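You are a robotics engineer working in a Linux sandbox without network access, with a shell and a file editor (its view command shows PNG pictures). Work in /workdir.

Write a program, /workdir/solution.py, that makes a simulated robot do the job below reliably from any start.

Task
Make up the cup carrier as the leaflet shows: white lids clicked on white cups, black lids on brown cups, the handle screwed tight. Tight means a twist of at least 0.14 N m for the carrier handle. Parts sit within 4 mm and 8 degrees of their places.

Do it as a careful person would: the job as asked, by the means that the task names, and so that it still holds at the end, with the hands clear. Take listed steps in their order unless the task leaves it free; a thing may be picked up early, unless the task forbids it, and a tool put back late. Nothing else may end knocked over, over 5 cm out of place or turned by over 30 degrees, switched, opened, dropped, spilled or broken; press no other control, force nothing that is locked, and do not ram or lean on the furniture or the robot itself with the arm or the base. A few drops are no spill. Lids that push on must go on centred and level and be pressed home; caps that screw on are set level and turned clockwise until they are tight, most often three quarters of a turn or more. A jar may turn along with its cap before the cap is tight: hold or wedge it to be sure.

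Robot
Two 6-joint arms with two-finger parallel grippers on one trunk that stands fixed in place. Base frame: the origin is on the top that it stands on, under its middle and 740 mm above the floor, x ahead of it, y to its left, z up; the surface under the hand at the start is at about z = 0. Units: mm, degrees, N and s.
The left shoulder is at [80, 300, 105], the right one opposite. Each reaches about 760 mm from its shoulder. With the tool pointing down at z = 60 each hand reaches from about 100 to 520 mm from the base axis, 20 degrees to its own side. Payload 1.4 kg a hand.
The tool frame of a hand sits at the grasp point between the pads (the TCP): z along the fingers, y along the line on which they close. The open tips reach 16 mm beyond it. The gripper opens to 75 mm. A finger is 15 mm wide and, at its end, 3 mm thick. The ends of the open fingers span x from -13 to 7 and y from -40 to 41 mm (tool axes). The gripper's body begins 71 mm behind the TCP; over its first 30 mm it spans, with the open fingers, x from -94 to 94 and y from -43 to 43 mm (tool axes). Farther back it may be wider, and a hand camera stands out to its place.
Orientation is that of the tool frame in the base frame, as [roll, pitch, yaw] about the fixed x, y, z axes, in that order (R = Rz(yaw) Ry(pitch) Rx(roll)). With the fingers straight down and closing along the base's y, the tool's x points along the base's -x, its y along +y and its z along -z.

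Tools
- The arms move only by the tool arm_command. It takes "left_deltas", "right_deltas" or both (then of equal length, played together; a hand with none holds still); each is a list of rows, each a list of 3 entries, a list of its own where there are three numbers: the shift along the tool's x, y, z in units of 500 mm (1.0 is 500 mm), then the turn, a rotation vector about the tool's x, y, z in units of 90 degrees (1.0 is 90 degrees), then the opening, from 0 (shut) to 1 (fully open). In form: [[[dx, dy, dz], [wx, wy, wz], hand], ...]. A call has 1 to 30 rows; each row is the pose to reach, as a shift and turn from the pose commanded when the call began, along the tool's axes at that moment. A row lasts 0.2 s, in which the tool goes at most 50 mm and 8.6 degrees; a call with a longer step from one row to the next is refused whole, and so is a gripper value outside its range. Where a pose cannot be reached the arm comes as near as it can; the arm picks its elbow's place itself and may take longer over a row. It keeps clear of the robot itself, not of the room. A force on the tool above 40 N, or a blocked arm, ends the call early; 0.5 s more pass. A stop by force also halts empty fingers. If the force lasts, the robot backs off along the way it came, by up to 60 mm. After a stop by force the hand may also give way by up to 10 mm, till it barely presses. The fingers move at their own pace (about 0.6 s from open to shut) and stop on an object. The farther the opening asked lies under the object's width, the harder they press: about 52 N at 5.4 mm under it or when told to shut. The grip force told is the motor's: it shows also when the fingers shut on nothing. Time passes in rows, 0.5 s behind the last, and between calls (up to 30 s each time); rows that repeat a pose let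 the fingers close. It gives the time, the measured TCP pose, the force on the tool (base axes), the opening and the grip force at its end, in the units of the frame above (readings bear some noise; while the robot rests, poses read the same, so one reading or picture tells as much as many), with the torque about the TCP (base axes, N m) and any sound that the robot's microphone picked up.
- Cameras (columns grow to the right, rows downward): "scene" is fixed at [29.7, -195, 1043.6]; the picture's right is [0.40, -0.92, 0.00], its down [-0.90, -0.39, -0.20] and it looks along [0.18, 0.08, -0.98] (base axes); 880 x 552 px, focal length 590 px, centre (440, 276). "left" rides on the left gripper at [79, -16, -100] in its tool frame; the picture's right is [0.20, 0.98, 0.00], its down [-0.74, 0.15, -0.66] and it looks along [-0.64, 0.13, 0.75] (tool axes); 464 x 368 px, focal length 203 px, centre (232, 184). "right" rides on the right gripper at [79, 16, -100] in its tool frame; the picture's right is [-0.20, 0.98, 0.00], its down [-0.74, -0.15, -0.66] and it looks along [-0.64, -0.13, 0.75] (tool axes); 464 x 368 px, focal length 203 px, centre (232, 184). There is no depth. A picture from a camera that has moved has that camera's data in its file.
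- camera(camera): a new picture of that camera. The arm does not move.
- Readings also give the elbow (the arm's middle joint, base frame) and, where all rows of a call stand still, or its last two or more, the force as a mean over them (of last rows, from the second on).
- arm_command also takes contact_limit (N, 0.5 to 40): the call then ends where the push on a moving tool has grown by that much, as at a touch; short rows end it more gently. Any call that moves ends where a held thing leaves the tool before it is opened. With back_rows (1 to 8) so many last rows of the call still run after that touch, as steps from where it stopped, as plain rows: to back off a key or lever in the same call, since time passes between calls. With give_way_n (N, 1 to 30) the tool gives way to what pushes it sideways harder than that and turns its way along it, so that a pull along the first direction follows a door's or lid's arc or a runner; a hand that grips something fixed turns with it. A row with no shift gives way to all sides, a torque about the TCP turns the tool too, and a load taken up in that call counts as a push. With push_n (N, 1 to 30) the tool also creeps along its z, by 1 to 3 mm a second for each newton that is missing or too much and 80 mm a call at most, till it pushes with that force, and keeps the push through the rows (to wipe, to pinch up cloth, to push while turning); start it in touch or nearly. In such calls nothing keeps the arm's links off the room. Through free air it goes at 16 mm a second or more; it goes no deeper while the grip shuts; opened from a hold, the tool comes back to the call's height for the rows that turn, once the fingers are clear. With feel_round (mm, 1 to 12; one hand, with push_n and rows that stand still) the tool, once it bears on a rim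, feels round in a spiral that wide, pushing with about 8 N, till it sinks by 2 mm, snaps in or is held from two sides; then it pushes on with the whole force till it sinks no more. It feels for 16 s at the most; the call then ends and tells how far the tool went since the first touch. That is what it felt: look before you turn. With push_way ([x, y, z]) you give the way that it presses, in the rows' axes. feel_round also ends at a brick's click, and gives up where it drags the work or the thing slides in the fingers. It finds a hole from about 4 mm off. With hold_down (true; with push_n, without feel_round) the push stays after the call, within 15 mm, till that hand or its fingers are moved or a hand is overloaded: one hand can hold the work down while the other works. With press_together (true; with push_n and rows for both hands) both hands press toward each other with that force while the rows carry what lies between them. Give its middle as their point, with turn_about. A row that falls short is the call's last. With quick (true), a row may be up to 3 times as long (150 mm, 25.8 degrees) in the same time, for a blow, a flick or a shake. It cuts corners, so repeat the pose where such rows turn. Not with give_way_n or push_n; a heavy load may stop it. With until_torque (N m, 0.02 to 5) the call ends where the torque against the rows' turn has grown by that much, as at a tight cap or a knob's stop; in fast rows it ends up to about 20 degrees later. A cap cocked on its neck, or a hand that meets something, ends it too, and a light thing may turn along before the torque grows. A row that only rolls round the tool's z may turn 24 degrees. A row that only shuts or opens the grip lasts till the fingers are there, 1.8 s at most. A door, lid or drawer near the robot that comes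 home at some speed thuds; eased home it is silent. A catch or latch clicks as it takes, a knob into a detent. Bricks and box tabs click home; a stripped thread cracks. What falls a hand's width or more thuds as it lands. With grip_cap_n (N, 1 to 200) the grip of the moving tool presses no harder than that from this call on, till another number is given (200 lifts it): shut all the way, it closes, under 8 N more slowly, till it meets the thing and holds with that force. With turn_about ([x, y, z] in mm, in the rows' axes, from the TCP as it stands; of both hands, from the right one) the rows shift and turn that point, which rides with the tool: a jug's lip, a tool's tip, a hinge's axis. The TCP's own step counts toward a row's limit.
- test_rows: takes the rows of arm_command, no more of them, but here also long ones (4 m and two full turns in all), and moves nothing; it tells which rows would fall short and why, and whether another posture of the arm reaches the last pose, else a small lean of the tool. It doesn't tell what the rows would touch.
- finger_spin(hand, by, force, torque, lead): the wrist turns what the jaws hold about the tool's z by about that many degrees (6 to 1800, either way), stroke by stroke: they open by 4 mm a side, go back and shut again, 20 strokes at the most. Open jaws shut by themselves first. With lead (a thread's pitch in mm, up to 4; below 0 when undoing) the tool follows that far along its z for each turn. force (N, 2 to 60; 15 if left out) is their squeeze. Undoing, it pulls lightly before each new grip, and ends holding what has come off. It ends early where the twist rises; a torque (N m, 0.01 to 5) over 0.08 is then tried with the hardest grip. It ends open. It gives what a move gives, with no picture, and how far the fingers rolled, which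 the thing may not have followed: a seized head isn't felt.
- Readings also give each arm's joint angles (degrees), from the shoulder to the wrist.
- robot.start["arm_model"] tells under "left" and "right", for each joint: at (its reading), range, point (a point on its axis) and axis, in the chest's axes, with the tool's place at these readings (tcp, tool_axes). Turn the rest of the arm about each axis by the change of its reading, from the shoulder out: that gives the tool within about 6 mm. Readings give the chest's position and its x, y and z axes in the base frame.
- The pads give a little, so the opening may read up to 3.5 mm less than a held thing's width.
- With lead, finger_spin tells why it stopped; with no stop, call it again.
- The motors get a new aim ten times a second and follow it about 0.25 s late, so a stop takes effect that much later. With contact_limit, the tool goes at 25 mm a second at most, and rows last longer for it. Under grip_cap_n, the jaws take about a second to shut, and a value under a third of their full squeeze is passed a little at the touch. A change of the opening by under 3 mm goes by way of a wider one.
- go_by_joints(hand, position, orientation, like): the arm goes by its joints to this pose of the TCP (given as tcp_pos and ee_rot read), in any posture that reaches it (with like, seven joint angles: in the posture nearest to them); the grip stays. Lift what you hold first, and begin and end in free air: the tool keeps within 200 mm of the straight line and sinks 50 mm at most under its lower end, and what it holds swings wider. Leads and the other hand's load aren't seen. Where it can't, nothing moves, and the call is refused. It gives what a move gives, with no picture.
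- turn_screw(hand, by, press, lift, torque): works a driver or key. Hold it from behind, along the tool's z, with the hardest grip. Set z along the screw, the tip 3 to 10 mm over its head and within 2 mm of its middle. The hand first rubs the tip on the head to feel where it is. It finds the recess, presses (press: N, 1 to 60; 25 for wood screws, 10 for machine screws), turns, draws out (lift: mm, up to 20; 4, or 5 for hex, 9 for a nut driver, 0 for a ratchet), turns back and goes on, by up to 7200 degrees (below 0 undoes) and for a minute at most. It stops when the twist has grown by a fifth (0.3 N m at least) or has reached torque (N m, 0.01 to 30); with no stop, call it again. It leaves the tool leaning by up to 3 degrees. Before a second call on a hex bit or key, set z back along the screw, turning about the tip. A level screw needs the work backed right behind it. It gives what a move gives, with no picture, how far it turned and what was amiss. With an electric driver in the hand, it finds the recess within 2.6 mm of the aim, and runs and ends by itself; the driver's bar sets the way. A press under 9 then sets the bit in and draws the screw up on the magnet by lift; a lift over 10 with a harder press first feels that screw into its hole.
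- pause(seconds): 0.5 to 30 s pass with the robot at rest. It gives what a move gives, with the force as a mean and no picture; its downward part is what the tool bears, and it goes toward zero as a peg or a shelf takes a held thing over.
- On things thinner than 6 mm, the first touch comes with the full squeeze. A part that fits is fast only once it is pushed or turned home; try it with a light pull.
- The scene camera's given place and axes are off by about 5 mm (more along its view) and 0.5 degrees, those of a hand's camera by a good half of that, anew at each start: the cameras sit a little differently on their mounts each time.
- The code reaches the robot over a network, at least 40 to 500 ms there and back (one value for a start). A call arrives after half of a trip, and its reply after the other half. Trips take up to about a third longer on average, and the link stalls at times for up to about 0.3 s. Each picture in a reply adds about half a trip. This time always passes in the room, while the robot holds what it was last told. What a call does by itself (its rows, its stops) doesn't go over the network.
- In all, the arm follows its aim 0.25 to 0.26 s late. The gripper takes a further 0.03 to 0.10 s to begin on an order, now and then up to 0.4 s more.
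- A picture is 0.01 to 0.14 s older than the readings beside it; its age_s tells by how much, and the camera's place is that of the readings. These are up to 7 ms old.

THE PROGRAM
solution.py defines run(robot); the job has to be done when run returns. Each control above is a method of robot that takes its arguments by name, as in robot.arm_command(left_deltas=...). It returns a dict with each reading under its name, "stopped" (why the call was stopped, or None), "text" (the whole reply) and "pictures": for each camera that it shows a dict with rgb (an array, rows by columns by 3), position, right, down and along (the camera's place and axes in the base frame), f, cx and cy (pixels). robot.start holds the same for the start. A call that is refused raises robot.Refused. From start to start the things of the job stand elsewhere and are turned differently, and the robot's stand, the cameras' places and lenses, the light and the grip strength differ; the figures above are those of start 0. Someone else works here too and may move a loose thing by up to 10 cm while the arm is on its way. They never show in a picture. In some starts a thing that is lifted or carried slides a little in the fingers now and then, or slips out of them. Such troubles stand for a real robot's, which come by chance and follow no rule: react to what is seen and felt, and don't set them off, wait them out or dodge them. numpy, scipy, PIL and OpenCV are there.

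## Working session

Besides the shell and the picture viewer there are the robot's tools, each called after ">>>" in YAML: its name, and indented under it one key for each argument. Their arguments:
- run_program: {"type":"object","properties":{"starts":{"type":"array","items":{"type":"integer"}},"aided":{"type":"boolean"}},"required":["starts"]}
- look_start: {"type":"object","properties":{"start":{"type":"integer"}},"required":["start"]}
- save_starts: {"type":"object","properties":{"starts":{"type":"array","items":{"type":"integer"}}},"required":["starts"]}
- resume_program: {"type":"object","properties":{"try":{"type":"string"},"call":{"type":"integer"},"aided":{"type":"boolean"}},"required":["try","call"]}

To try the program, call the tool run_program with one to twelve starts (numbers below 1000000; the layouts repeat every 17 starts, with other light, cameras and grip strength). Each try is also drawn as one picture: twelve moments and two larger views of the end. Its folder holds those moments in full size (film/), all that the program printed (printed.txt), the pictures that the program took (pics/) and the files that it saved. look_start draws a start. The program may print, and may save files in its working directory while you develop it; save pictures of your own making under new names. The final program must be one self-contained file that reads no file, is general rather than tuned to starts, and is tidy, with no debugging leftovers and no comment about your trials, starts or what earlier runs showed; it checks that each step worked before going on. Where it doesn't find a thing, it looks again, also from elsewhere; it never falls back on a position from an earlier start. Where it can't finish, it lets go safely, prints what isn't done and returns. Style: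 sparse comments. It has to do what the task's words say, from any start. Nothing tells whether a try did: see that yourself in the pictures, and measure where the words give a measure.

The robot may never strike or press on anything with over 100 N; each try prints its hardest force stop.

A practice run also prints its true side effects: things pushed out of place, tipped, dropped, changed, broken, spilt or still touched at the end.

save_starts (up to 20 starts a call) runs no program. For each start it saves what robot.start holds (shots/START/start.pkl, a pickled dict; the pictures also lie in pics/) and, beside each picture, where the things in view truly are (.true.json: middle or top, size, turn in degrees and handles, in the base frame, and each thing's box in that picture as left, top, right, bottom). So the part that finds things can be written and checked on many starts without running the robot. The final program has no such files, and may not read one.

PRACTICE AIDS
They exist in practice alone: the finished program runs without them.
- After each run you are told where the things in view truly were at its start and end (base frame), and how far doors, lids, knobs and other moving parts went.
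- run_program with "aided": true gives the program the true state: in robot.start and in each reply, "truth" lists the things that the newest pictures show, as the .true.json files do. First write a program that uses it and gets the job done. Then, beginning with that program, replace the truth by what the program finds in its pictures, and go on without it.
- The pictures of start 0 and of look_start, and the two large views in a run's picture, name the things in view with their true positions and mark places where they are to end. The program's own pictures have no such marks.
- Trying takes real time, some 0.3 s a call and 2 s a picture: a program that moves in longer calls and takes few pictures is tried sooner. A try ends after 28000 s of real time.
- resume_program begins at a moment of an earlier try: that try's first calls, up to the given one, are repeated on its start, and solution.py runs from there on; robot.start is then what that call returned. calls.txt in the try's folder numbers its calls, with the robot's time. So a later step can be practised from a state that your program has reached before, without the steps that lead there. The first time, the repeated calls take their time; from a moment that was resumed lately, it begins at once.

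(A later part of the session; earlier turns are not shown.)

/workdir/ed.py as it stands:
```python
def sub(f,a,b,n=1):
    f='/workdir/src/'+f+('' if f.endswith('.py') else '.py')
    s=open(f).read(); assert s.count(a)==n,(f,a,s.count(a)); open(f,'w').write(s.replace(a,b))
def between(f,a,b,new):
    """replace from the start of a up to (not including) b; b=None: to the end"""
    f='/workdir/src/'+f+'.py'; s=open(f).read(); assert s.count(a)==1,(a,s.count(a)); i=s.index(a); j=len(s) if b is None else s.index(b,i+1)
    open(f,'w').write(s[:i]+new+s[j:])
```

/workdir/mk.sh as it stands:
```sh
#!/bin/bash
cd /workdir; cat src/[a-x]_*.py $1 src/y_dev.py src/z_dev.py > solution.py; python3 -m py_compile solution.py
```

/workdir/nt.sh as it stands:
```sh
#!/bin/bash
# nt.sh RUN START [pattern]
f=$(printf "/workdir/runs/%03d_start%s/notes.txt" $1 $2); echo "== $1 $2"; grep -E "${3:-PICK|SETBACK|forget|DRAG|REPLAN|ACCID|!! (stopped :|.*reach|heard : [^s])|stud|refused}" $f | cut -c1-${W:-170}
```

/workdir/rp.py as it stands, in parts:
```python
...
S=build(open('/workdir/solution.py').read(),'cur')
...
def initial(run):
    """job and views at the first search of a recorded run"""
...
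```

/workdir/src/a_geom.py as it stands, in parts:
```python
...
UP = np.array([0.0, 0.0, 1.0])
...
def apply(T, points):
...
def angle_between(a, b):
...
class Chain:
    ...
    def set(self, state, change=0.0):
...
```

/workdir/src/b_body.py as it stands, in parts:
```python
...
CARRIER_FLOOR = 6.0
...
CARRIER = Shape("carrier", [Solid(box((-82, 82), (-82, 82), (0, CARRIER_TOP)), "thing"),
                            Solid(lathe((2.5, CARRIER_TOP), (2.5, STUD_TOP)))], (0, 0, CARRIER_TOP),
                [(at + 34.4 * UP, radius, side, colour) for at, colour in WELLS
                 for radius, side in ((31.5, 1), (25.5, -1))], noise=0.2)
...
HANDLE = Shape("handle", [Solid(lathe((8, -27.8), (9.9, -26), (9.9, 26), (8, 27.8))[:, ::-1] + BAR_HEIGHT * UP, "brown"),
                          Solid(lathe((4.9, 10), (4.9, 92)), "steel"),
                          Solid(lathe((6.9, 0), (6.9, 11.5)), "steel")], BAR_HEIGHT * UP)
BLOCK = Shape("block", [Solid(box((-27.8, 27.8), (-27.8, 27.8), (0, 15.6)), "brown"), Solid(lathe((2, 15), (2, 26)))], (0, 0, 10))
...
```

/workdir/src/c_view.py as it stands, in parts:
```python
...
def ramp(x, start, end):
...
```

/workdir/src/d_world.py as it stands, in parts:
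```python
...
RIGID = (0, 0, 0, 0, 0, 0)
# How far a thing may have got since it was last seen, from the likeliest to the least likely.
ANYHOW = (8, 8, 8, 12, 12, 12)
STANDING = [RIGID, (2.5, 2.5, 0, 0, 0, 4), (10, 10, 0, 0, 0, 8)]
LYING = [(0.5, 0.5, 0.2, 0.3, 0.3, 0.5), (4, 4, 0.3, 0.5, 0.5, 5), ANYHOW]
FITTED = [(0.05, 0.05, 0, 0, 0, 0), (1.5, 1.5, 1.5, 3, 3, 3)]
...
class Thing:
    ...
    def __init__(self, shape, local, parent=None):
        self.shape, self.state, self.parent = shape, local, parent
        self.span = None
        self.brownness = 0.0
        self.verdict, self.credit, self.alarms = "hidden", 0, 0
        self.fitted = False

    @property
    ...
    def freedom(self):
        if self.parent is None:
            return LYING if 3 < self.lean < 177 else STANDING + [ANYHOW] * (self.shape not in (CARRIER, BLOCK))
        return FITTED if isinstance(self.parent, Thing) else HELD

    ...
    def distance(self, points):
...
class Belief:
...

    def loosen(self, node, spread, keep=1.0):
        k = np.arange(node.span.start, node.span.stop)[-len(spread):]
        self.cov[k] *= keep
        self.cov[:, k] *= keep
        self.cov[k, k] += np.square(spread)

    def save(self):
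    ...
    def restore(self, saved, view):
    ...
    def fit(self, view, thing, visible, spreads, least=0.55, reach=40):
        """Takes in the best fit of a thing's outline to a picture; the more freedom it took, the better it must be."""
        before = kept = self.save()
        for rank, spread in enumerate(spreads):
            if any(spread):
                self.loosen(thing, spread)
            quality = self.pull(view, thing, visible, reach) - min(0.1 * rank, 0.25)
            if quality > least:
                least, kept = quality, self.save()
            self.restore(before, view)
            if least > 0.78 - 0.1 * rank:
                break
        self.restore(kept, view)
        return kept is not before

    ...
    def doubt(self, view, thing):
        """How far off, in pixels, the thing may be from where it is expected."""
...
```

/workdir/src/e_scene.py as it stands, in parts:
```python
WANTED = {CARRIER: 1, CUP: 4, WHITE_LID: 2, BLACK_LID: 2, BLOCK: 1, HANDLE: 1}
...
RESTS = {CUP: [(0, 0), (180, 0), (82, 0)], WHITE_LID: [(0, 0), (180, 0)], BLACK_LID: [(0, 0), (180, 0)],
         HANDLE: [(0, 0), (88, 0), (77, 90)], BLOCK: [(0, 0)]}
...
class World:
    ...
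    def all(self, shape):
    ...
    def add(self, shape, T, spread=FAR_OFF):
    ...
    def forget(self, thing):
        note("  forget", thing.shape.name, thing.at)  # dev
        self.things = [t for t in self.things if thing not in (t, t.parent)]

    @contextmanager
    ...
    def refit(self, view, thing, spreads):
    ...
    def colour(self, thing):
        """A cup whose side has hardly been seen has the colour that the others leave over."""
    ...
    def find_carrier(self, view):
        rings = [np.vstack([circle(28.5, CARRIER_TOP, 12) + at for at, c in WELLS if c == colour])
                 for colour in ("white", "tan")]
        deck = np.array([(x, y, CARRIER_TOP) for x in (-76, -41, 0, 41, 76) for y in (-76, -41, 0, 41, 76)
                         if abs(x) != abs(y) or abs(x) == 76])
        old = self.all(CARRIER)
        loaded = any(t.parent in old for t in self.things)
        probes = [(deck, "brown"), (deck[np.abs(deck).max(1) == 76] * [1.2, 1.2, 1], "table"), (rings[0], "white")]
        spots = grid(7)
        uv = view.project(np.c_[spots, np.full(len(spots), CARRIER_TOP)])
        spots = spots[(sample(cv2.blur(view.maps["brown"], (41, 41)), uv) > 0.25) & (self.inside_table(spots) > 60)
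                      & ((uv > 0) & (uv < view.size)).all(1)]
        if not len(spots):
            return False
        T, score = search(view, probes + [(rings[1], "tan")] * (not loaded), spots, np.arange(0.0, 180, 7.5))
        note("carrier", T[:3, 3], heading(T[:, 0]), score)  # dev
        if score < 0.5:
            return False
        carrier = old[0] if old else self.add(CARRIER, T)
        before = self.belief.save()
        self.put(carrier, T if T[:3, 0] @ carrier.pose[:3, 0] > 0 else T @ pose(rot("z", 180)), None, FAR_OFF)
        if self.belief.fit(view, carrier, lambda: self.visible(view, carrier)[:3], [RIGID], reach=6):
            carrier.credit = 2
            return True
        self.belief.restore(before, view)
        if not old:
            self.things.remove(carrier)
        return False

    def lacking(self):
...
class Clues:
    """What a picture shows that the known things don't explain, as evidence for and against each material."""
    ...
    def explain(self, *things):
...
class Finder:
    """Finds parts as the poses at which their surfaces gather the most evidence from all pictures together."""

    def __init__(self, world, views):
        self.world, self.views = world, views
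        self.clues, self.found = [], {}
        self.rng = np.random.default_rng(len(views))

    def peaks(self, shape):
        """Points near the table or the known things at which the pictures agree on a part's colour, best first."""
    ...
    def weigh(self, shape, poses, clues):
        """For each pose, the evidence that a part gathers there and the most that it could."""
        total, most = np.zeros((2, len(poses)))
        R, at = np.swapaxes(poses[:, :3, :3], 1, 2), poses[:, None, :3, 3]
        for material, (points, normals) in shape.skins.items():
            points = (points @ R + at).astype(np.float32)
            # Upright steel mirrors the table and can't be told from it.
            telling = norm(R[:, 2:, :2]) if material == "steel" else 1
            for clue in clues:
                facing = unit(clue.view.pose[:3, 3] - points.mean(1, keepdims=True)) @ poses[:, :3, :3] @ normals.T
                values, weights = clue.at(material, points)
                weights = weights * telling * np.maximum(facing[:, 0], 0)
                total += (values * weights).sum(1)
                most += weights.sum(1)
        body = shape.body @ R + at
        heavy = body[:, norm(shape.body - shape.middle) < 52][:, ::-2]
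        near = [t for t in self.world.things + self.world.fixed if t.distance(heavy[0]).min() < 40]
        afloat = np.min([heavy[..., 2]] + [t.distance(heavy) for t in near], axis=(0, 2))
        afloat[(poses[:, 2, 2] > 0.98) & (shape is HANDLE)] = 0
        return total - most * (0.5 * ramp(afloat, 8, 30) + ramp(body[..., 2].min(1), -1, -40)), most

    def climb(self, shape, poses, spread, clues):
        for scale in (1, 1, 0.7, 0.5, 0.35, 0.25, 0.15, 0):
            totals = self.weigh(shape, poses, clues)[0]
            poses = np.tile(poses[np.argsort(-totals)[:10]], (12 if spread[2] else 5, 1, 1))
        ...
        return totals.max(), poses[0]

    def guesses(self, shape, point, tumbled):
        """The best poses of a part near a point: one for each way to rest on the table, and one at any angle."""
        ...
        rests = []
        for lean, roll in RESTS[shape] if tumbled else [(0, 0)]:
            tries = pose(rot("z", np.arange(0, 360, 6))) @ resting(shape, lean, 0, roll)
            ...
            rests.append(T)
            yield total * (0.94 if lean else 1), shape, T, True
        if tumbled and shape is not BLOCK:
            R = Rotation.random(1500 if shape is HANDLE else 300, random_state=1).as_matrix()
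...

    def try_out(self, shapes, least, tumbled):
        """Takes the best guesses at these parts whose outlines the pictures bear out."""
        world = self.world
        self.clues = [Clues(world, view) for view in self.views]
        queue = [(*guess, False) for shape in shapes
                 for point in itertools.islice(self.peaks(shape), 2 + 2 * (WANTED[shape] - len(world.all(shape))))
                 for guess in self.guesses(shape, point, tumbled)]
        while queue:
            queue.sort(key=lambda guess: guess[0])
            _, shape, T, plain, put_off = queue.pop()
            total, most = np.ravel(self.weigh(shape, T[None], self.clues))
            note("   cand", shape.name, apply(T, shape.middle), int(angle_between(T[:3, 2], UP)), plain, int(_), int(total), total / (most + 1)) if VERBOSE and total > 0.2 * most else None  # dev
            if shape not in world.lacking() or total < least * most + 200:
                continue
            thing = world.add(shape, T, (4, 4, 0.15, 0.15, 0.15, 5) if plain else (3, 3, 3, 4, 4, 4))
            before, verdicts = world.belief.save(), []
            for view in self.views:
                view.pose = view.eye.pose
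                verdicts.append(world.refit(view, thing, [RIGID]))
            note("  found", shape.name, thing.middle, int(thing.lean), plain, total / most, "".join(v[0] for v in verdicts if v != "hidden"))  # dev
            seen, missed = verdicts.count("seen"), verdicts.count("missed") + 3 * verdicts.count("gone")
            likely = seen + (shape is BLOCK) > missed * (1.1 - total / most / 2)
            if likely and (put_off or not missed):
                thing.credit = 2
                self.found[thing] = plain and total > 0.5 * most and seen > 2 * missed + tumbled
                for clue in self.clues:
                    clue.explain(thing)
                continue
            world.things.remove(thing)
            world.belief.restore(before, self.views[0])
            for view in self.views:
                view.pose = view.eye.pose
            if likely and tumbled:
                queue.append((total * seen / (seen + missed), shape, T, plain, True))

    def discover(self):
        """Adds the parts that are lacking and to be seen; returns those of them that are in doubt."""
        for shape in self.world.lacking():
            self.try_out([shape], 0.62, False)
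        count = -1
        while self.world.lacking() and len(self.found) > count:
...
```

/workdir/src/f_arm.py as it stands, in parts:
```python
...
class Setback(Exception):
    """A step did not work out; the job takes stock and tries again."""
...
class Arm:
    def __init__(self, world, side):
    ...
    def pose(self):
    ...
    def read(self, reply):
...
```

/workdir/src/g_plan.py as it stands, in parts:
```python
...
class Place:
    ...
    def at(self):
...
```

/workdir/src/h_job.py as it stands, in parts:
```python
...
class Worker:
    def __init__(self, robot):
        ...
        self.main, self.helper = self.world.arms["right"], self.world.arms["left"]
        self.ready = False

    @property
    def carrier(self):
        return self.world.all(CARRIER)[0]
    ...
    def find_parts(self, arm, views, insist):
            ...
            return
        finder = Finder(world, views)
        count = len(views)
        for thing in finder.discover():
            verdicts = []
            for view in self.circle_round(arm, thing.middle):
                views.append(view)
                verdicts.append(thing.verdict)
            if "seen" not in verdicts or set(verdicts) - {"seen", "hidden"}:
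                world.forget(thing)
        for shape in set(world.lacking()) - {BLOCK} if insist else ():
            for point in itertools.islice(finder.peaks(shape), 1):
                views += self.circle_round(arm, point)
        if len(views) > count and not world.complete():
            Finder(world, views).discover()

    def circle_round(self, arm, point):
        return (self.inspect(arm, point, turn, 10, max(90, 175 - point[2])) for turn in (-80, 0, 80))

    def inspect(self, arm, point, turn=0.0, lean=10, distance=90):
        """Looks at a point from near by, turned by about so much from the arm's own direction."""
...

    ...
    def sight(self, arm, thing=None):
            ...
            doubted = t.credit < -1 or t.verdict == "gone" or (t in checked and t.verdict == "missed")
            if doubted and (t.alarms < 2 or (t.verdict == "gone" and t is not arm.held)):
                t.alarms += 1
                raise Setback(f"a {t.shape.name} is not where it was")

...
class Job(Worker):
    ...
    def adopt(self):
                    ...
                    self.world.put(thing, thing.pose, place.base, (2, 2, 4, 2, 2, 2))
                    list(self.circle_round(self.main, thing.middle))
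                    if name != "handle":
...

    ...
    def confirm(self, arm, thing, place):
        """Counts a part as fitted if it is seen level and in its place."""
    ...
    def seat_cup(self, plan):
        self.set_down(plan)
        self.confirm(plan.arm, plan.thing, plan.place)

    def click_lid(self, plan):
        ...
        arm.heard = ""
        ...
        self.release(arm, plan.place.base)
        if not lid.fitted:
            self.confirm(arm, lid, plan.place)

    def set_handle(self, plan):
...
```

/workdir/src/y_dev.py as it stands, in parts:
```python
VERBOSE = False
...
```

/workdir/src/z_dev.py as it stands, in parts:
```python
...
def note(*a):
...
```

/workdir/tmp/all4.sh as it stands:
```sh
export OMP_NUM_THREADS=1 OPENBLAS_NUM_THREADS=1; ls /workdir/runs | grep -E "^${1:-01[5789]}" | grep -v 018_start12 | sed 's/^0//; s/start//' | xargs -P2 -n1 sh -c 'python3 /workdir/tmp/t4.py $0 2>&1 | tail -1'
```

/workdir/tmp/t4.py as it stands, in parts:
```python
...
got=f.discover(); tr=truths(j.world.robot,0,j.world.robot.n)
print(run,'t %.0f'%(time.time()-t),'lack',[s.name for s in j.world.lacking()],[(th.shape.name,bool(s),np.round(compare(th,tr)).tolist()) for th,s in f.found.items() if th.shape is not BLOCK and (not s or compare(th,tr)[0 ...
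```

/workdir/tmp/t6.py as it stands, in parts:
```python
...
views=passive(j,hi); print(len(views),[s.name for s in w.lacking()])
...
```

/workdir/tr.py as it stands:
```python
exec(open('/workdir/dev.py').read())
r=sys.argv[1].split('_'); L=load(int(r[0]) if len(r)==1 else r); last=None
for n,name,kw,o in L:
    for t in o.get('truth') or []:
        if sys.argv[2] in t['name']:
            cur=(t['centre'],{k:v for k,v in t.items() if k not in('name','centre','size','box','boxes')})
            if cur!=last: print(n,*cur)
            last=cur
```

```bash
cd /workdir; W=130 ./nt.sh 23 0 "PICK|SETBACK|REPLAN|fitted|DRAG|dragged|clicked"; W=200 ./nt.sh 24 2 "PICK|SETBACK|REPLAN|DRAG|dragged|reach"; K=.45 python3 ov.py 22_1 352-356
```

```text
== 23 0
[51]   fitted [ 0.6 -0.5  0.1] 0.24
[61]   fitted [ 0.6  2.6 -1.4] 1.93
[70]   fitted [ 1.3 -1.3 -0.4] 1.71
[72] SETBACK there is no way to take the cup []
[87] PICK right cup tan [ 329.5 -136.8   -0. ] 0.03 w 54.0 lean 9.98 -14.59
[127]   fitted [ 0.8  0.6 -0.1] 0.44
[132] PICK right lid white [ 484.9 -455.9   -0.2] 0.24 w 60 lean 20.21 -7.69
[158]   clicked True [-0.4 -0.3 -0.9] 4
[169] PICK right lid white [ 204.3 -249.7   13.3] 1.56 w 60 lean 20.82 -14.38
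[174] SETBACK a lid is not where it was [('lid', 'missed', 1)]
[197] PICK right lid white [ 204.7 -257.8   12.8] 1.66 w 60 lean 20.88 -11.17
[199] SETBACK a lid is not where it was [('lid', 'missed', 1)]
[223] PICK right lid white [ 204.7 -257.8   12.7] 1.58 w 60 lean 20.83 -11.18
[257]   clicked False [-0.8  0.1 -0.4] 13
[274] PICK right lid white [ 287.4 -213.7   65.7] 8.03 w 60 lean 11.97 -12.66
[307]   clicked False [ 1.5  0.7 -2.7] 13
[320] PICK right lid white [ 298.1 -208.2   58.6] 0.95 w 60 lean 15.92 -13.94
[350]   clicked False [0.6 0.1 0.8] 13
[368] PICK right lid white [ 286.  -212.1   62.9] 4.98 w 60 lean 10.02 -13.62
[396]   clicked False [-0.3  0.3 -0.1] 13
[413] PICK right lid white [ 285.8 -212.7   59.2] 0.4 w 60 lean 10.35 -13.67
[439]   clicked False [1.4 0.1 1.1] 13
[457] PICK right lid white [ 287.3 -212.5   60.3] 0.81 w 60 lean 15.81 -13.34
[484]   clicked False [3.4 1.3 0.7] 13
[498] PICK right lid white [ 289.4 -210.    60.3] 1.87 w 60 lean 11.65 -13.79
[524]   clicked False [1.9 1.  1. ] 13
[540] PICK right lid white [ 287.9 -209.8   60.7] 1.68 w 60 lean 16.48 -13.72
[569]   clicked False [3.  1.4 0.5] 13
[585] PICK right lid white [ 290.3 -209.7   60.3] 1.84 w 60 lean 16.79 -13.39
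[609]   clicked False [ 3.4  0.7 -1.8] 13
[626] PICK right lid white [ 283.7 -214.7   57.1] 0.96 w 60 lean 10.7 -14.33
[658]   clicked False [ -8.5  -3.  -10.4] 13
[676] PICK right lid white [ 274.3 -220.4   51.4] 6.55 w 60 lean 13.0 -13.67
[680]   REPLAN 1.65 [ 6.9 -9.1  3.7]
[685] PICK right lid white [ 272.2 -216.    48.2] 5.53 w 60 lean 19.3 -13.81
[691]   REPLAN -3.64 [7.7 4.  5. ]
[696] PICK right lid white [ 274.8 -210.5   40.7] 2.01 w 60 lean 14.1 -15.43
[724]   clicked False [-11.   -2.5 -10.2] 13
[744] PICK right lid white [ 259.2 -228.6   60.9] 0.62 w 60 lean 19.7 -12.76
[753] SETBACK the fingers missed the lid [('lid', 'missed', -9)]
[782] PICK right lid white [ 149.8 -289.4   -0. ] 0.0 w 60 lean 25.0 -19.1
[809]   clicked False [-1.1 -5.7 -7. ] 13
[828] PICK right lid white [ 265.2 -212.6   60.3] 14.83 w 60 lean 13.04 -15.48
[831]   REPLAN 7.77 [  0.5 -13.9  -0.7]
[834] PICK right lid white [ 270.8 -224.2   60. ] 14.75 w 60 lean 17.76 -13.79
[837]   REPLAN 6.63 [  6.8 -15.9  -1. ]
[840] PICK right lid white [ 264.6 -212.3   58. ] 17.55 w 60 lean 12.58 -15.83
[843]   REPLAN 7.78 [  0.2 -15.4  -0. ]
[846] PICK right lid white [ 271.1 -223.7   59.2] 12.77 w 60 lean 16.17 -13.54
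[849]   REPLAN 7.63 [  3.8 -16.3   0.8]
[852] PICK right lid white [ 264.8 -212.2   58. ] 18.44 w 60 lean 13.32 -15.33
[855]   REPLAN 7.55 [  0.5 -15.9   0.1]
[858] PICK right lid white [ 270.4 -224.5   58.6] 13.69 w 60 lean 16.89 -14.48
[861]   REPLAN 7.56 [  3.2 -15.4  -0.9]
[864] PICK right lid white [ 265.4 -212.    57.7] 18.47 w 60 lean 13.35 -15.57
[867]   REPLAN 7.17 [  0.7 -16.    0. ]
[870] PICK right lid white [ 270.6 -224.7   58.3] 13.9 w 60 lean 17.07 -14.61
[877]   REPLAN 7.42 [  2.5 -10.1  -0.8]
[880] PICK right lid white [ 265.6 -216.2   60.1] 15.1 w 60 lean 15.73 -15.26
[908]   clicked False [-3.8 -2.2 -6.8] 13
[925] PICK right lid white [ 259.1 -217.    58.5] 16.8 w 60 lean 26.8 -13.3
[944] SETBACK a lid is not where it was [('lid', 'missed', 1)]
[972]   clicked True [ 0.3 -0.7 -0.7] 4
[977] PICK right lid black [ 427.4 -261.1   -0.6] 0.06 w 60 lean 9.97 -7.74
[1005]   clicked True [-0.2 -1.1 -1.7] 4
[1012] PICK right lid black [ 602.3 -266.1    0. ] 0.08 w 60 lean 30.08 -8.69
[1040]   clicked True [-0.3 -0.3 -1.3] 4
[1049] PICK right handle brown [ 496.  -164.6   -0. ] 0.16 w 20 lean 30.14 -7.34
== 24 2
[83] PICK right cup white [200.9 117.9  18.4] 82.51 w 43 lean 15.0 -46.76
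[135] PICK right cup white [188.1 112.   19.9] 82.06 w 54.0 lean 32.06 -26.92
[175] PICK right cup tan [341.4  46.5  -0. ] 0.15 w 54.0 lean 20.15 -7.56
[256] PICK right cup tan [141.    0.5  19. ] 82.25 w 43 lean 5.0 -69.94
[284] PICK right cup tan [129.4  50.1  19.9] 81.97 w 54.0 lean 15.0 -42.06
[307] SETBACK the right arm cannot reach that far []
[310]   !! right hand out of reach, approached as far as the arm can : row 6 (row 6: joint 4, 6 at its end (1 is at the shoulder); short by 8.0 mm and 0.0 degrees)
[310] SETBACK the right arm stopped: out of reach []
[314]   !! right hand out of reach, approached as far as the arm can : row 1 (row 1: joint 4, 6 at its end (1 is at the shoulder); short by 5.0 mm and 1.0 degrees)
[314] SETBACK the right arm stopped: out of reach []
[365] PICK right cup tan [133.8  67.7  19.9] 81.95 w 54.0 lean 31.95 -16.91
[403] PICK right lid white [ 439.4 -444.2    0. ] 0.27 w 60 lean 10.24 -7.25
[440] PICK right lid white [ 509.3 -158.1   -0.2] 0.37 w 60 lean 25.26 -20.52
[476] PICK right lid black [ 275.8 -347.4   -0.2] 0.1 w 60 lean 9.92 -7.23
[516] PICK right lid black [ 657.9 -136.5   -0. ] 0.06 w 60 lean 44.95 -16.26
[555] PICK right handle brown [ 465.9 -205.2   -0. ] 0.06 w 20 lean 25.01 -8.51
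```

View /workdir/tmp/a.png

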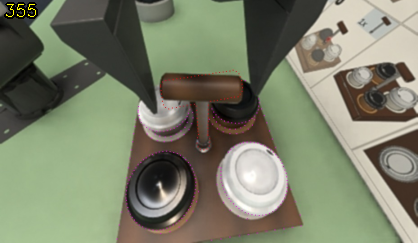

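```bash
cd /workdir; python3 tr.py 23_0 "sip lid" | grep -E "\[20[0-9]\.0, -25" | head -2;  W=130 ./nt.sh 23 0 "found lid|forget" | head -40
```

```text
0 [201.0, -254.0, 21.0] {'yaw': 157.0, 'tilt': 144, 'foot_top_z': [-11.0, 53.0]}
1 [204.0, -258.0, 10.0] {'yaw': 111.0, 'tilt': 175, 'foot_top_z': [-1.0, 22.0]}
== 23 0
[22]   found lid [ 207.5 -259.5    7.1] 0 True 1.05 ssss
[22]   found lid [ 484.9 -456.6    7. ] 0 True 0.87 sssss
[22]   found lid [ 427.  -260.7    6.9] 0 True 0.73 smsss
[22]   found lid [ 599.6 -264.5    7. ] 0 True 0.71 sssss
[22]   found lid [ 427.  -260.7    6.8] 0 True 0.76 sssss
[32]   forget cup [261.3 -92.6  61.5]
[87]   forget cup [ 295.3 -221.    57. ]
[772]   forget lid [ 259.9 -217.8   56.3]
[772]   found lid [ 149.8 -289.4    7. ] 0 True 1.05 sTraceback (most recent call last):
  File "/workdir/tr.py", line 7, in <module>
    if cur!=last: print(n,*cur)
                  ~~~~~^^^^^^^^
BrokenPipeError: [Errno 32] Broken pipe
```

```bash
cd /workdir; python3 - <<'E'
from ed import *
sub('d_world','''        before = kept = self.save()
''','''        before = kept = self.save()
        thing.quality = 0.0
''')
sub('d_world','''            if quality > least:
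''','''            thing.quality = max(thing.quality, quality)
            if quality > least:
''')
sub('d_world','self.verdict, self.credit, self.alarms = "hidden", 0, 0','self.verdict, self.quality, self.credit = "hidden", 0.0, 0')
E
./mk.sh; cat > tmp/t9.py <<'E'
exec(open('/workdir/rp.py').read())
np.set_printoptions(precision=2,suppress=True,linewidth=200)
for a in sys.argv[1:]:
    run=tuple(map(int,a.split('_'))); j,views=initial(run); S._OUT=io.StringIO(); w=j.world
    f=Finder(w,views); f.discover()
    for t in [t for t in w.things if t.shape.name=='lid']:
        w.things.remove(t); f.clues=[Clues(w,v) for v in views]; s=''
        for tot,sh,T,plain in list(f.guesses(t.shape,t.middle,True))[:2]:
            th=w.add(sh,T,(4,4,.15,.15,.15,5)); b=w.belief.save(); q=[]
            for v in views:
                v.pose=v.eye.pose
                if w.refit(v,th,[RIGID])!='hidden': q.append(th.quality)
            w.things.remove(th); w.belief.restore(b,views[0]); s+=' | %d %.2f %s'%(tot,np.mean(q),np.array(q))
        w.things.append(t); print(a,w.colour(t)[0],t.at[:2].astype(int),s)
E
python3 tmp/t9.py 23_0 20_5 21_7 & python3 tmp/t9.py 20_11 21_2 21_8; wait
```

```text
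20_11 w [ 433 -460]  | 4471 0.91 [0.92 0.88 0.93] | 4070 0.65 [0.72 0.65 0.58]
20_11 b [ 493 -309]  | 4371 1.00 [1. 1. 1. 1. 1.] | 3816 0.63 [0.74 0.53 0.56 0.72 0.62]
20_11 b [ 424 -341]  | 2806 0.98 [1.   1.   0.95] | 2436 0.83 [0.83 0.85 0.8 ]
20_11 w [ 554 -246]  | 2380 0.79 [0.96 0.73 0.66 0.83] | 2161 0.67 [0.72 0.71 0.65 0.6 ]
21_2 w [ 441 -442]  | 6446 0.90 [0.96 0.89 0.84 0.88 0.95] | 5909 0.68 [0.8  0.61 0.81 0.64 0.53]
21_2 w [ 507 -155]  | 5017 0.87 [1.   0.97 0.83 0.74 0.8 ] | 4637 0.73 [0.91 0.73 0.72 0.63 0.65]
21_2 b [ 276 -346]  | 7440 0.97 [0.97 0.97 0.99 1.   0.94] | 6269 0.66 [0.97 0.71 0.66 0.55 0.4 ]
21_2 b [ 655 -133]  | 2389 1.00 [1. 1. 1.] | 2136 0.86 [1.   0.73 0.85]
21_8 w [ 516 -248]  | 6080 0.83 [0.93 0.81 0.81 0.93 0.68] | 5172 0.54 [0.81 0.47 0.51 0.46 0.44]
21_8 w [ 444 -599]  | 5700 0.80 [0.99 0.82 0.65 0.76] | 4822 0.44 [0.99 0.25 0.23 0.31]
21_8 b [ 333 -478]  | 6279 1.00 [1. 1. 1. 1. 1.] | 5076 0.33 [1.   0.19 0.21 0.17 0.09]
21_8 b [ 492 -365]  | 2763 0.94 [0.88 1.  ] | 2226 0.43 [0.81 0.06]
23_0 w [ 208 -258]  | 7711 0.69 [0.98 0.56 0.6  0.62] | 7026 0.84 [0.99 1.   0.97 0.39]
23_0 w [ 485 -455]  | 5645 0.84 [0.87 0.91 0.86 0.72] | 5094 0.61 [0.73 0.56 0.5  0.7  0.55]
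23_0 b [ 600 -264]  | 3802 1.00 [0.98 1.   1.   1.   1.  ] | 3372 0.74 [0.98 0.61 0.74 0.71 0.65]
23_0 b [ 426 -260]  | 5376 0.95 [0.82 1.   1.   0.91 1.  ] | 4632 0.45 [0.8  0.22 0.54 0.52 0.17]
20_5 w [ 597 -252]  | 4811 0.89 [0.92 0.68 1.   1.   0.83] | 4144 0.62 [0.9  0.43 0.56 0.62 0.59]
20_5 b [ 415 -411]  | 4254 0.99 [0.96 1.   1.   1.  ] | 3493 0.30 [0.98 0.13 0.04 0.06]
20_5 b [ 634 -523]  | 2420 1.00 [1. 1. 1.] | 2090 0.62 [0.94 0.36 0.57]
20_5 w [ 522 -357]  | 4604 0.82 [0.83 0.82 0.81] | 3929 0.45 [0.84 0.21 0.31]
21_7 w [  66 -132]  | 3505 0.90 [0.89 0.91] | 3182 0.74 [0.89 0.58]
21_7 b [256  33]  | 7410 0.97 [0.83 1.   1.   1.   1.  ] | 6550 0.66 [0.81 0.53 0.64 0.66 0.65]
21_7 b [ 245 -104]  | 2852 1.00 [1. 1. 1.] | 2621 0.86 [1.   0.75 0.84]
21_7 w [175 167]  | 2561 0.39 [0.39] | 2473 0.31 [0.31]
```

```bash
cd /workdir; python3 - <<'E'
from ed import *
between('e_scene','''    def try_out''',None,'''    def try_out(self, shapes, least, tumbled):
        """Takes the guesses at these parts that the colours and the edges in the pictures bear out best."""
        world = self.world
        self.clues = [Clues(world, view) for view in self.views]
        queue = [(np.inf, t.shape, t.pose, t.plain, False) for t in self.hints if t.shape in shapes]
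        queue += [(*guess, False) for shape in shapes
                  for point in itertools.islice(self.peaks(shape), 2 + 2 * (WANTED[shape] - len(world.all(shape))))
                  for guess in self.guesses(shape, point, tumbled)]
        while queue:
            queue.sort(key=lambda guess: guess[0])
            _, shape, T, plain, rated = queue.pop()
            total, most = np.ravel(self.weigh(shape, T[None], self.clues))
            note("   cand", shape.name, apply(T, shape.middle), int(angle_between(T[:3, 2], UP)), plain, _, int(total), total / (most + 1)) if VERBOSE and total > 0.2 * most else None  # dev
            if shape not in world.lacking() or total < least * most + 200:
                continue
            thing = world.add(shape, T, (4, 4, 0.15, 0.15, 0.15, 5) if plain else (3, 3, 3, 4, 4, 4))
            before, verdicts, qualities = world.belief.save(), [], [0.7]
            for view in self.views:
                view.pose = view.eye.pose
                verdicts.append(world.refit(view, thing, [RIGID]))
                qualities += [thing.quality] * (verdicts[-1] != "hidden")
            seen, missed = verdicts.count("seen"), verdicts.count("missed") + 3 * verdicts.count("gone")
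            likely = seen + (shape is BLOCK) > missed * (1.1 - total / most / 2 if tumbled else 2.5)
            worth = total * (np.mean(qualities) / 0.9) ** 2
            if likely and (rated or not queue or worth > queue[-1][0]):
                note("  found", shape.name, thing.middle, int(thing.lean), plain, total / most, "".join(v[0] for v in verdicts if v != "hidden"), np.mean(qualities))  # dev
                thing.credit, thing.plain = 2, plain
                self.found[thing] = plain and total > 0.5 * most and seen > max(3 * missed, 1) and np.mean(qualities) > 0.73
                for clue in self.clues:
                    clue.explain(thing)
                continue
            if likely:
                queue.append((worth, shape, T, plain, True))
            world.belief.restore(before, self.views[0])
            world.forget(thing)
            for view in self.views:
                view.pose = view.eye.pose

    def discover(self):
        """Adds the parts that are lacking and to be seen; returns those of them that are in doubt."""
        for shape in [] if self.hints else self.world.lacking():
            self.try_out([shape], 0.62, False)
        count = -1
        while self.world.lacking() and len(self.found) > count:
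            count = len(self.found)
            self.try_out(self.world.lacking(), 0.25, True)
        return [thing for thing, sure in self.found.items() if not sure and thing.shape is not BLOCK]
''')
sub('e_scene','''    def __init__(self, world, views):
        self.world, self.views = world, views
''','''    def __init__(self, world, views, hints=()):
        self.world, self.views, self.hints = world, views, hints
''')
sub('e_scene','for lean, roll in RESTS[shape] if tumbled else [(0, 0)]:','for lean, roll in RESTS[shape] if tumbled or shape.name == "lid" else [(0, 0)]:')
between('e_scene','''        afloat = np.min(''','''    def climb''','''        sunk = np.min([heavy[..., 2] - 10] + [t.distance(heavy - 10 * UP) for t in near], axis=(0, 2))
        afloat = ramp(sunk, -4, 14) * ((poses[:, 2, 2] < 0.98) | (shape is not HANDLE))
        return total - most * (0.5 * afloat + ramp(body[..., 2].min(1), -1, -40)), most

''')
sub('e_scene','''        note("  forget", thing.shape.name, thing.at)  # dev
        self.things = [t for t in self.things if thing not in (t, t.parent)]
''','''        for t in [t for t in self.things if thing in (t, t.parent)]:
            self.things.remove(t)
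            self.belief.drop(t)
''')
sub('e_scene','''            self.things.remove(carrier)
''','''            self.forget(carrier)
''')
sub('d_world','''    def loosen(self''','''    def drop(self, node):
        self.cov = np.delete(np.delete(self.cov, node.span, 0), node.span, 1)
        size = node.span.stop - node.span.start
        for later in self.nodes[self.nodes.index(node) + 1:]:
            later.span = slice(later.span.start - size, later.span.stop - size)
        self.nodes.remove(node)

    def loosen(self''')
sub('d_world','''        self.fitted = False
''','''        self.fitted = self.plain = False
''')
between('h_job','''        finder = Finder(world, views)
''','''    def inspect''','''        finder = Finder(world, views)
        doubtful = finder.discover()
        points = [t.middle for t in doubtful]
        for shape in set(world.lacking()) - {BLOCK} if insist else ():
            points += itertools.islice(finder.peaks(shape), 1)
        for point in points:
            views += self.circle_round(arm, point)
        for thing in doubtful:
            world.forget(thing)
        if points:
            Finder(world, views, doubtful).discover()

    def circle_round(self, arm, point):
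        return [self.inspect(arm, point, turn, 10, max(90, 175 - point[2])) for turn in (-80, 0, 80)]

''')
sub('h_job','list(self.circle_round(self.main, thing.middle))','self.circle_round(self.main, thing.middle)')
sub('h_job','''            if doubted and (t.alarms < 2 or (t.verdict == "gone" and t is not arm.held)):
                t.alarms += 1
''','''            if doubted and (self.alarms.count(t.shape) < 3 or (t.verdict == "gone" and t is not arm.held)):
                self.alarms.append(t.shape)
                if t.parent is None and t.shape is not CARRIER:
                    self.world.forget(t)
''')
sub('h_job','''        self.ready = False

''','''        self.ready = False
        self.alarms = []

''')
sub('d_world','STANDING + [ANYHOW] * (self.shape not in (CARRIER, BLOCK))','STANDING')
sub('d_world','''ANYHOW = (8, 8, 8, 12, 12, 12)
''','')
sub('d_world','(4, 4, 0.3, 0.5, 0.5, 5), ANYHOW]','(4, 4, 0.3, 0.5, 0.5, 5), (10, 10, 1, 2, 2, 12)]')
E
./mk.sh; sed -i "s/if 'found handle' in l/if 'found' in l and float(l.split()[-1])<.75/" tmp/t4.py; python3 tmp/t4.py 23_0 1 | cut -c1-400 & python3 tmp/t4.py 21_7 1; wait;  python3 tmp/t6.py 19_11 233 253 | tail -2 & python3 tmp/t6.py 19_11 369 386 1 | tail -2; wait
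```

```text
[0]   found cup [385.2 398.5  32. ] 0 True 0.95 sssss 0.91
[0]   found cup [543.3 249.1  32. ] 0 True 0.92 sssss 0.92
[0]   found cup [709.7 263.6  32. ] 0 True 0.75 sssss 0.8
[0]   found cup [ 37.9 147.4  32. ] 0 True 0.87 s 0.72
[0]   found lid [  66.8 -132.2    7. ] 0 True 1.02 ss 0.86
[0]   found lid [256.5  33.4   7. ] 0 True 0.9 sssss 0.92
[0]   found lid [ 245.7 -104.7    7. ] 0 True 0.86 sss 0.87
[0]   found block [126.2 -51.3  10. ] 0 True 1.05 sss 0.83
[0]   found handle [155.  -21.7 100.1] 0 True 0.91 sss 0.9
[0]   found lid [169.1 167.6  34.6] 41 False 1.06 s 0.74
(21, 7) t 25 lack [] [('cup', False, [116.0, 0.0]), ('lid', False, [143.0, 41.0])] 
[0]   found cup [ 249.7 -101.6   32.1] 0 True 0.82 mssss 0.83
[0]   found lid [ 201.8 -258.3    9.7] 179 True 1.06 ssss 0.93
[0]   found lid [ 482.9 -456.7    7. ] 0 True 0.9 ssss 0.83
[0]   found lid [ 425.5 -260.9    6.9] 0 True 0.75 sssss 0.89
[0]   found lid [ 598.8 -265.1    7. ] 0 True 0.74 sssss 0.94
[0]   found block [ 582.  -388.7   10.1] 0 True 1.08 ss 0.87
[0]   found cup [ 213.4 -177.    32.2] 0 True 0.61 ssss 0.76
[0]   found cup [ 298.5 -216.    24.4] 82 True 0.57 s 0.8
[0]   found cup [ 334.7 -131.7   24.4] 82 True 0.52 ss 0.82
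[0]   found handle [ 493.3 -163.8   99.9] 0 True 0.61 ssss 0.93
(23, 0) t 33 lack [] [('cup', False, [14.0, 82.0]), ('cup', True, [17.0, 82.0])] 
t 7.188721656799316 [('lid', False, [4.0, -0.0])]
[('sip lid', [382.0, -219.0, 67.0], 0), ('sip lid', [420.0, -345.0, 9.0], 0), ('sip lid', [265.0, -220.0, 67.0], 0), ('sip lid', [327.0, -145.0, 69.0], 12)]
t 10.719332933425903 [('lid', True, [5.0, -0.0]), ('lid', False, [6.0, -0.0])]
[('sip lid', [381.0, -243.0, 67.0], 0), ('sip lid', [346.0, -82.0, 9.0], 180), ('sip lid', [264.0, -249.0, 67.0], 0), ('sip lid', [381.0, -111.0, 18.0], 152)]
```

```bash
cd /workdir; python3 - <<'E'
from ed import *
sub('e_scene','''        queue += [(*guess, False) for shape in shapes
''','''        queue += [(np.inf, CUP, world.all(CARRIER)[0].pose @ pose(p=at + CARRIER_FLOOR * UP), True, False)
                  for at, _ in WELLS if CUP in shapes]
        queue += [(*guess, False) for shape in shapes
''')
sub('h_job','''        self.confirm(plan.arm, plan.thing, plan.place)
''','''        self.check(plan)
''')
sub('h_job','''        if not lid.fitted:
            self.confirm(arm, lid, plan.place)
''','''        self.check(plan)

    def check(self, plan):
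        if not plan.thing.fitted and not self.confirm(plan.arm, plan.thing, plan.place):
            self.world.forget(plan.thing)
            raise Setback(f"the {plan.thing.shape.name} does not sit right")
''')
E
./mk.sh; python3 tmp/t4.py 23_0 1 | cut -c1-400 | grep cup; time bash tmp/all4.sh "0(18|20|21)" | cut -c1-330
```

```text
[0]   found cup [ 249.7 -101.6   32.1] 0 True 0.82 mssss 0.83
[0]   found cup [ 285.4 -213.2   37.9] 0 True 0.67 msss 0.71
[0]   found cup [ 213.2 -177.1   32.2] 0 True 0.62 sssss 0.76
[0]   found cup [ 323.9 -138.2   48.1] 139 False 0.54 sss 0.68
(23, 0) t 17 lack [] [('cup', False, [3.0, 0.0]), ('cup', False, [16.0, 139.0])] 
(18, 10) t 13 lack [] [] []
(18, 11) t 22 lack [] [('handle', False, [6.0, -1.0]), ('cup', False, [5.0, 0.0]), ('lid', False, [6.0, 2.0])] []
(18, 13) t 11 lack [] [('handle', False, [2.0, 0.0])] []
(18, 14) t 12 lack [] [] []
(18, 15) t 16 lack [] [] []
(18, 16) t 17 lack [] [('cup', False, [1.0, 0.0])] [' 0 True 0.69 sssss 0.74']
(18, 3) t 15 lack [] [] []
(18, 4) t 11 lack [] [] []
(18, 6) t 18 lack [] [] [' 0 True 1.0 sssss 0.74']
(18, 8) t 11 lack [] [] []
(18, 9) t 12 lack [] [] []
(20, 11) t 20 lack [] [('handle', False, [9.0, -7.0]), ('lid', False, [6.0, 2.0]), ('cup', False, [5.0, 0.0])] []
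(20, 13) t 9 lack [] [('handle', False, [2.0, 0.0])] []
(20, 5) t 14 lack [] [('cup', False, [14.0, 0.0]), ('lid', False, [12.0, 2.0])] []
(20, 6) t 16 lack [] [] []
(21, 0) t 18 lack [] [] []
(21, 1) t 14 lack [] [] []
(21, 7) t 12 lack [] [('cup', False, [116.0, 0.0]), ('lid', False, [143.0, 41.0])] [' 0 True 0.87 s 0.72', ' 41 False 1.06 s 0.74']
(21, 2) t 14 lack [] [('cup', False, [14.0, 0.0])] []
(21, 9) t 12 lack [] [] [' 0 True 1.05 sss 0.74']
(21, 8) t 13 lack [] [] []
real	3m8.502s
user	5m40.161s
sys	0m30.765s
```

```bash
cd /workdir; python3 - <<'E'
from ed import *
sub('e_scene','''            yield total * (0.94 if lean else 1), shape, T, True
''','''            if self.carrier.distance(np.r_[apply(T, shape.middle)[:2], 10]) > 0:
                yield total * (0.94 if lean else 1), shape, T, True
''')
sub('e_scene','world.all(CARRIER)[0].pose @ pose(p=at','self.carrier.pose @ pose(p=at')
sub('e_scene','''        self.clues, self.found = [], {}
''','''        self.carrier = world.all(CARRIER)[0]
        self.clues, self.found = [], {}
''')
E
./mk.sh tmp/acc.py; rm -rf old/src_025; cp -r src old/src_025
```

```text
(no output)
```

>>> run_program:
  starts: [7,10,12,14,15]
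  aided: true

```text
start 7: the program ran to its end; ended at 1382 s after 990 calls; force stops 0; side effects: none; picture: runs/025_start7/film.png
truly, at the start (base frame, mm): cup carrier middle [383.0, 150.0, 24.0], turned 86.0 degrees; tasting cup middle [152.0, 169.0, 29.0], turned 31.0 degrees; tasting cup middle [530.0, 250.0, 29.0], turned -40.0 degrees; tasting cup middle [695.0, 264.0, 29.0], turned -98.0 degrees; tasting cup middle [373.0, 399.0, 29.0], turned 163.0 degrees; sip lid middle [31.0, 136.0, 9.0], turned 133.0 degrees; sip lid middle [243.0, 34.0, 9.0], turned -170.0 degrees; sip lid middle [53.0, -130.0, 9.0], turned -177.0 degrees; sip lid middle [232.0, -104.0, 9.0], turned -54.0 degrees; carrier handle middle [142.0, -20.0, 55.0], turned 24.0 degrees; leaflet middle [535.0, -65.0, 133.0], turned -132.0 degrees; peg block middle [113.0, -50.0, 13.0], turned -119.0 degrees
truly, at the end (base frame, mm): cup carrier middle [388.0, 151.0, 24.0], turned 84.0 degrees; tasting cup middle [352.0, 194.0, 35.0], turned 17.0 degrees; tasting cup middle [344.0, 114.0, 35.0], turned -71.0 degrees; tasting cup middle [425.0, 107.0, 35.0], turned -44.0 degrees; tasting cup middle [433.0, 186.0, 35.0], turned 175.0 degrees; sip lid middle [425.0, 107.0, 67.0], turned 102.0 degrees; sip lid middle [344.0, 114.0, 67.0], turned -146.0 degrees; sip lid middle [352.0, 194.0, 67.0], turned -113.0 degrees; sip lid middle [433.0, 186.0, 67.0], turned -5.0 degrees; carrier handle middle [388.0, 151.0, 94.0], turned -107.0 degrees; peg block middle [113.0, -50.0, 13.0], turned -119.0 degrees; leaflet middle [535.0, -65.0, 133.0], turned -132.0 degrees
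Looking again: the left arm stopped: stopped in row 9 (left hand): the held thing left the tool; the commanded pose is now the measured one
Looking again: test drop
Looking again: the left arm stopped: out of reach
Looking again: test drop
Looking again: test drop
The carrier is made up.
cpu 135

start 10: the program ran to its end; ended at 1291 s after 624 calls; force stops 0; side effects: none; picture: runs/025_start10/film.png
truly, at the start (base frame, mm): cup carrier middle [252.0, -192.0, 24.0], turned 152.0 degrees; tasting cup middle [312.0, -39.0, 29.0], turned 132.0 degrees; tasting cup middle [231.0, 27.0, 29.0], turned 135.0 degrees; tasting cup middle [403.0, 132.0, 29.0], turned 95.0 degrees; tasting cup middle [163.0, 95.0, 29.0], turned 49.0 degrees; sip lid middle [603.0, -301.0, 9.0], turned 65.0 degrees; sip lid middle [608.0, -550.0, 9.0], turned -12.0 degrees; sip lid middle [518.0, -375.0, 9.0], turned 143.0 degrees; sip lid middle [429.0, -243.0, 9.0], turned 40.0 degrees; carrier handle middle [484.0, -288.0, 55.0], turned 65.0 degrees; peg block middle [619.0, -428.0, 13.0], turned -45.0 degrees; leaflet middle [658.0, -55.0, 133.0], turned -44.0 degrees
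truly, at the end (base frame, mm): cup carrier middle [254.0, -189.0, 24.0], turned 148.0 degrees; tasting cup middle [199.0, -202.0, 35.0], turned 104.0 degrees; tasting cup middle [268.0, -245.0, 35.0], turned 89.0 degrees; tasting cup middle [310.0, -176.0, 35.0], turned 78.0 degrees; tasting cup middle [242.0, -132.0, 35.0], turned -36.0 degrees; sip lid middle [310.0, -176.0, 67.0], turned 108.0 degrees; sip lid middle [242.0, -132.0, 67.0], turned 45.0 degrees; sip lid middle [199.0, -202.0, 67.0], turned 163.0 degrees; sip lid middle [268.0, -245.0, 67.0], turned -35.0 degrees; carrier handle middle [254.0, -189.0, 94.0], turned 131.0 degrees; peg block middle [619.0, -428.0, 13.0], turned -45.0 degrees
Looking again: test drop
Looking again: test drop
The carrier is made up.
cpu 81

start 12: the program ran to its end; ended at 721 s after 331 calls; force stops 0; side effects: none; picture: runs/025_start12/film.png
truly, at the start (base frame, mm): cup carrier middle [376.0, -158.0, 24.0], turned -145.0 degrees; tasting cup middle [142.0, -171.0, 29.0], turned -42.0 degrees; tasting cup middle [202.0, -65.0, 29.0], turned -137.0 degrees; tasting cup middle [160.0, 25.0, 29.0], turned -111.0 degrees; tasting cup middle [87.0, -92.0, 29.0], turned -6.0 degrees; sip lid middle [490.0, -299.0, 9.0], turned 129.0 degrees; sip lid middle [203.0, -399.0, 9.0], turned -130.0 degrees; sip lid middle [220.0, -264.0, 9.0], turned -25.0 degrees; sip lid middle [612.0, -186.0, 9.0], turned -141.0 degrees; carrier handle middle [386.0, -335.0, 55.0], turned -143.0 degrees; peg block middle [548.0, -428.0, 13.0], turned -45.0 degrees; leaflet middle [458.0, 94.0, 133.0], turned -44.0 degrees
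truly, at the end (base frame, mm): cup carrier middle [376.0, -158.0, 24.0], turned -145.0 degrees; tasting cup middle [365.0, -215.0, 35.0], turned -45.0 degrees; tasting cup middle [433.0, -169.0, 35.0], turned -163.0 degrees; tasting cup middle [386.0, -101.0, 35.0], turned -169.0 degrees; tasting cup middle [319.0, -149.0, 35.0], turned -63.0 degrees; sip lid middle [490.0, -299.0, 9.0], turned 129.0 degrees; sip lid middle [203.0, -399.0, 9.0], turned -130.0 degrees; sip lid middle [372.0, -155.0, 51.0], turned -20.0 degrees; sip lid middle [612.0, -186.0, 9.0], turned -141.0 degrees; carrier handle middle [386.0, -335.0, 55.0], turned -143.0 degrees; leaflet middle [458.0, 94.0, 133.0], turned -44.0 degrees; peg block middle [548.0, -428.0, 13.0], turned -45.0 degrees
Looking again: test drop
Looking again: test drop
Looking again: there is no way to take the lid
Looking again: there is no way to take the lid
Looking again: there is no way to take the lid
Looking again: there is no way to take the lid
Looking again: there is no way to take the lid
Not done: white lid, white lid, black lid, black lid, brown handle
cpu 94

start 14: the program ran to its end; ended at 1077 s after 482 calls; force stops 0; side effects: none; picture: runs/025_start14/film.png
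truly, at the start (base frame, mm): cup carrier middle [346.0, -191.0, 24.0], turned -45.0 degrees; tasting cup middle [479.0, -90.0, 29.0], turned 82.0 degrees; tasting cup middle [263.0, -51.0, 29.0], turned -127.0 degrees; tasting cup middle [181.0, -250.0, 29.0], turned 9.0 degrees; tasting cup middle [114.0, -18.0, 29.0], turned 11.0 degrees; sip lid middle [555.0, -239.0, 9.0], turned 2.0 degrees; sip lid middle [426.0, -482.0, 9.0], turned 131.0 degrees; sip lid middle [576.0, -533.0, 9.0], turned 155.0 degrees; sip lid middle [689.0, -346.0, 9.0], turned 177.0 degrees; carrier handle middle [517.0, -319.0, 55.0], turned -8.0 degrees; leaflet middle [556.0, 60.0, 133.0], turned -44.0 degrees
truly, at the end (base frame, mm): cup carrier middle [347.0, -191.0, 24.0], turned -45.0 degrees; tasting cup middle [291.0, -192.0, 35.0], turned 78.0 degrees; tasting cup middle [347.0, -133.0, 35.0], turned 172.0 degrees; tasting cup middle [405.0, -190.0, 35.0], turned 47.0 degrees; tasting cup middle [347.0, -249.0, 35.0], turned -147.0 degrees; sip lid middle [391.0, -201.0, 69.0], turned -1.0 degrees; sip lid middle [426.0, -482.0, 9.0], turned 131.0 degrees; sip lid middle [291.0, -192.0, 67.0], turned -176.0 degrees; sip lid middle [689.0, -346.0, 9.0], turned 177.0 degrees; carrier handle middle [517.0, -319.0, 55.0], turned -8.0 degrees; leaflet middle [556.0, 60.0, 133.0], turned -44.0 degrees; peg block middle [619.0, -428.0, 13.0], turned -45.0 degrees
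Looking again: test drop
Looking again: a cup is not where it was
Looking again: test drop
Looking again: a lid is missing
Looking again: a lid is missing
Looking again: there is no way to take the lid
Looking again: there is no way to take the lid
Not done: white lid, black lid, black lid, brown handle
cpu 233

start 15: the program ran to its end; ended at 1318 s after 776 calls; force stops 0; side effects: none; picture: runs/025_start15/film.png
truly, at the start (base frame, mm): cup carrier middle [435.0, -201.0, 24.0], turned -140.0 degrees; tasting cup middle [274.0, -249.0, 29.0], turned 138.0 degrees; tasting cup middle [303.0, -106.0, 29.0], turned -12.0 degrees; tasting cup middle [261.0, 45.0, 29.0], turned 115.0 degrees; tasting cup middle [154.0, -171.0, 29.0], turned 9.0 degrees; sip lid middle [576.0, -288.0, 9.0], turned 128.0 degrees; sip lid middle [314.0, -344.0, 9.0], turned -133.0 degrees; sip lid middle [533.0, -476.0, 9.0], turned 34.0 degrees; sip lid middle [659.0, -330.0, 9.0], turned 143.0 degrees; carrier handle middle [452.0, -433.0, 55.0], turned 3.0 degrees; leaflet middle [532.0, 82.0, 133.0], turned -46.0 degrees
truly, at the end (base frame, mm): cup carrier middle [439.0, -200.0, 24.0], turned -144.0 degrees; tasting cup middle [429.0, -256.0, 35.0], turned 133.0 degrees; tasting cup middle [449.0, -143.0, 35.0], turned 82.0 degrees; tasting cup middle [382.0, -190.0, 35.0], turned -34.0 degrees; sip lid middle [429.0, -256.0, 67.0], turned -175.0 degrees; sip lid middle [496.0, -208.0, 67.0], turned -106.0 degrees; sip lid middle [449.0, -143.0, 67.0], turned 84.0 degrees; sip lid middle [382.0, -190.0, 67.0], turned 140.0 degrees; carrier handle middle [439.0, -200.0, 94.0], turned 11.0 degrees; leaflet middle [532.0, 82.0, 133.0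], turned -46.0 degrees; peg block middle [619.0, -428.0, 13.0], turned -45.0 degrees
Looking again: test drop
Looking again: a cup is not where it was
Looking again: test drop
Looking again: a lid is not where it was
Looking again: a lid is not where it was
Looking again: a lid is not where it was
The carrier is made up.
cpu 106
```

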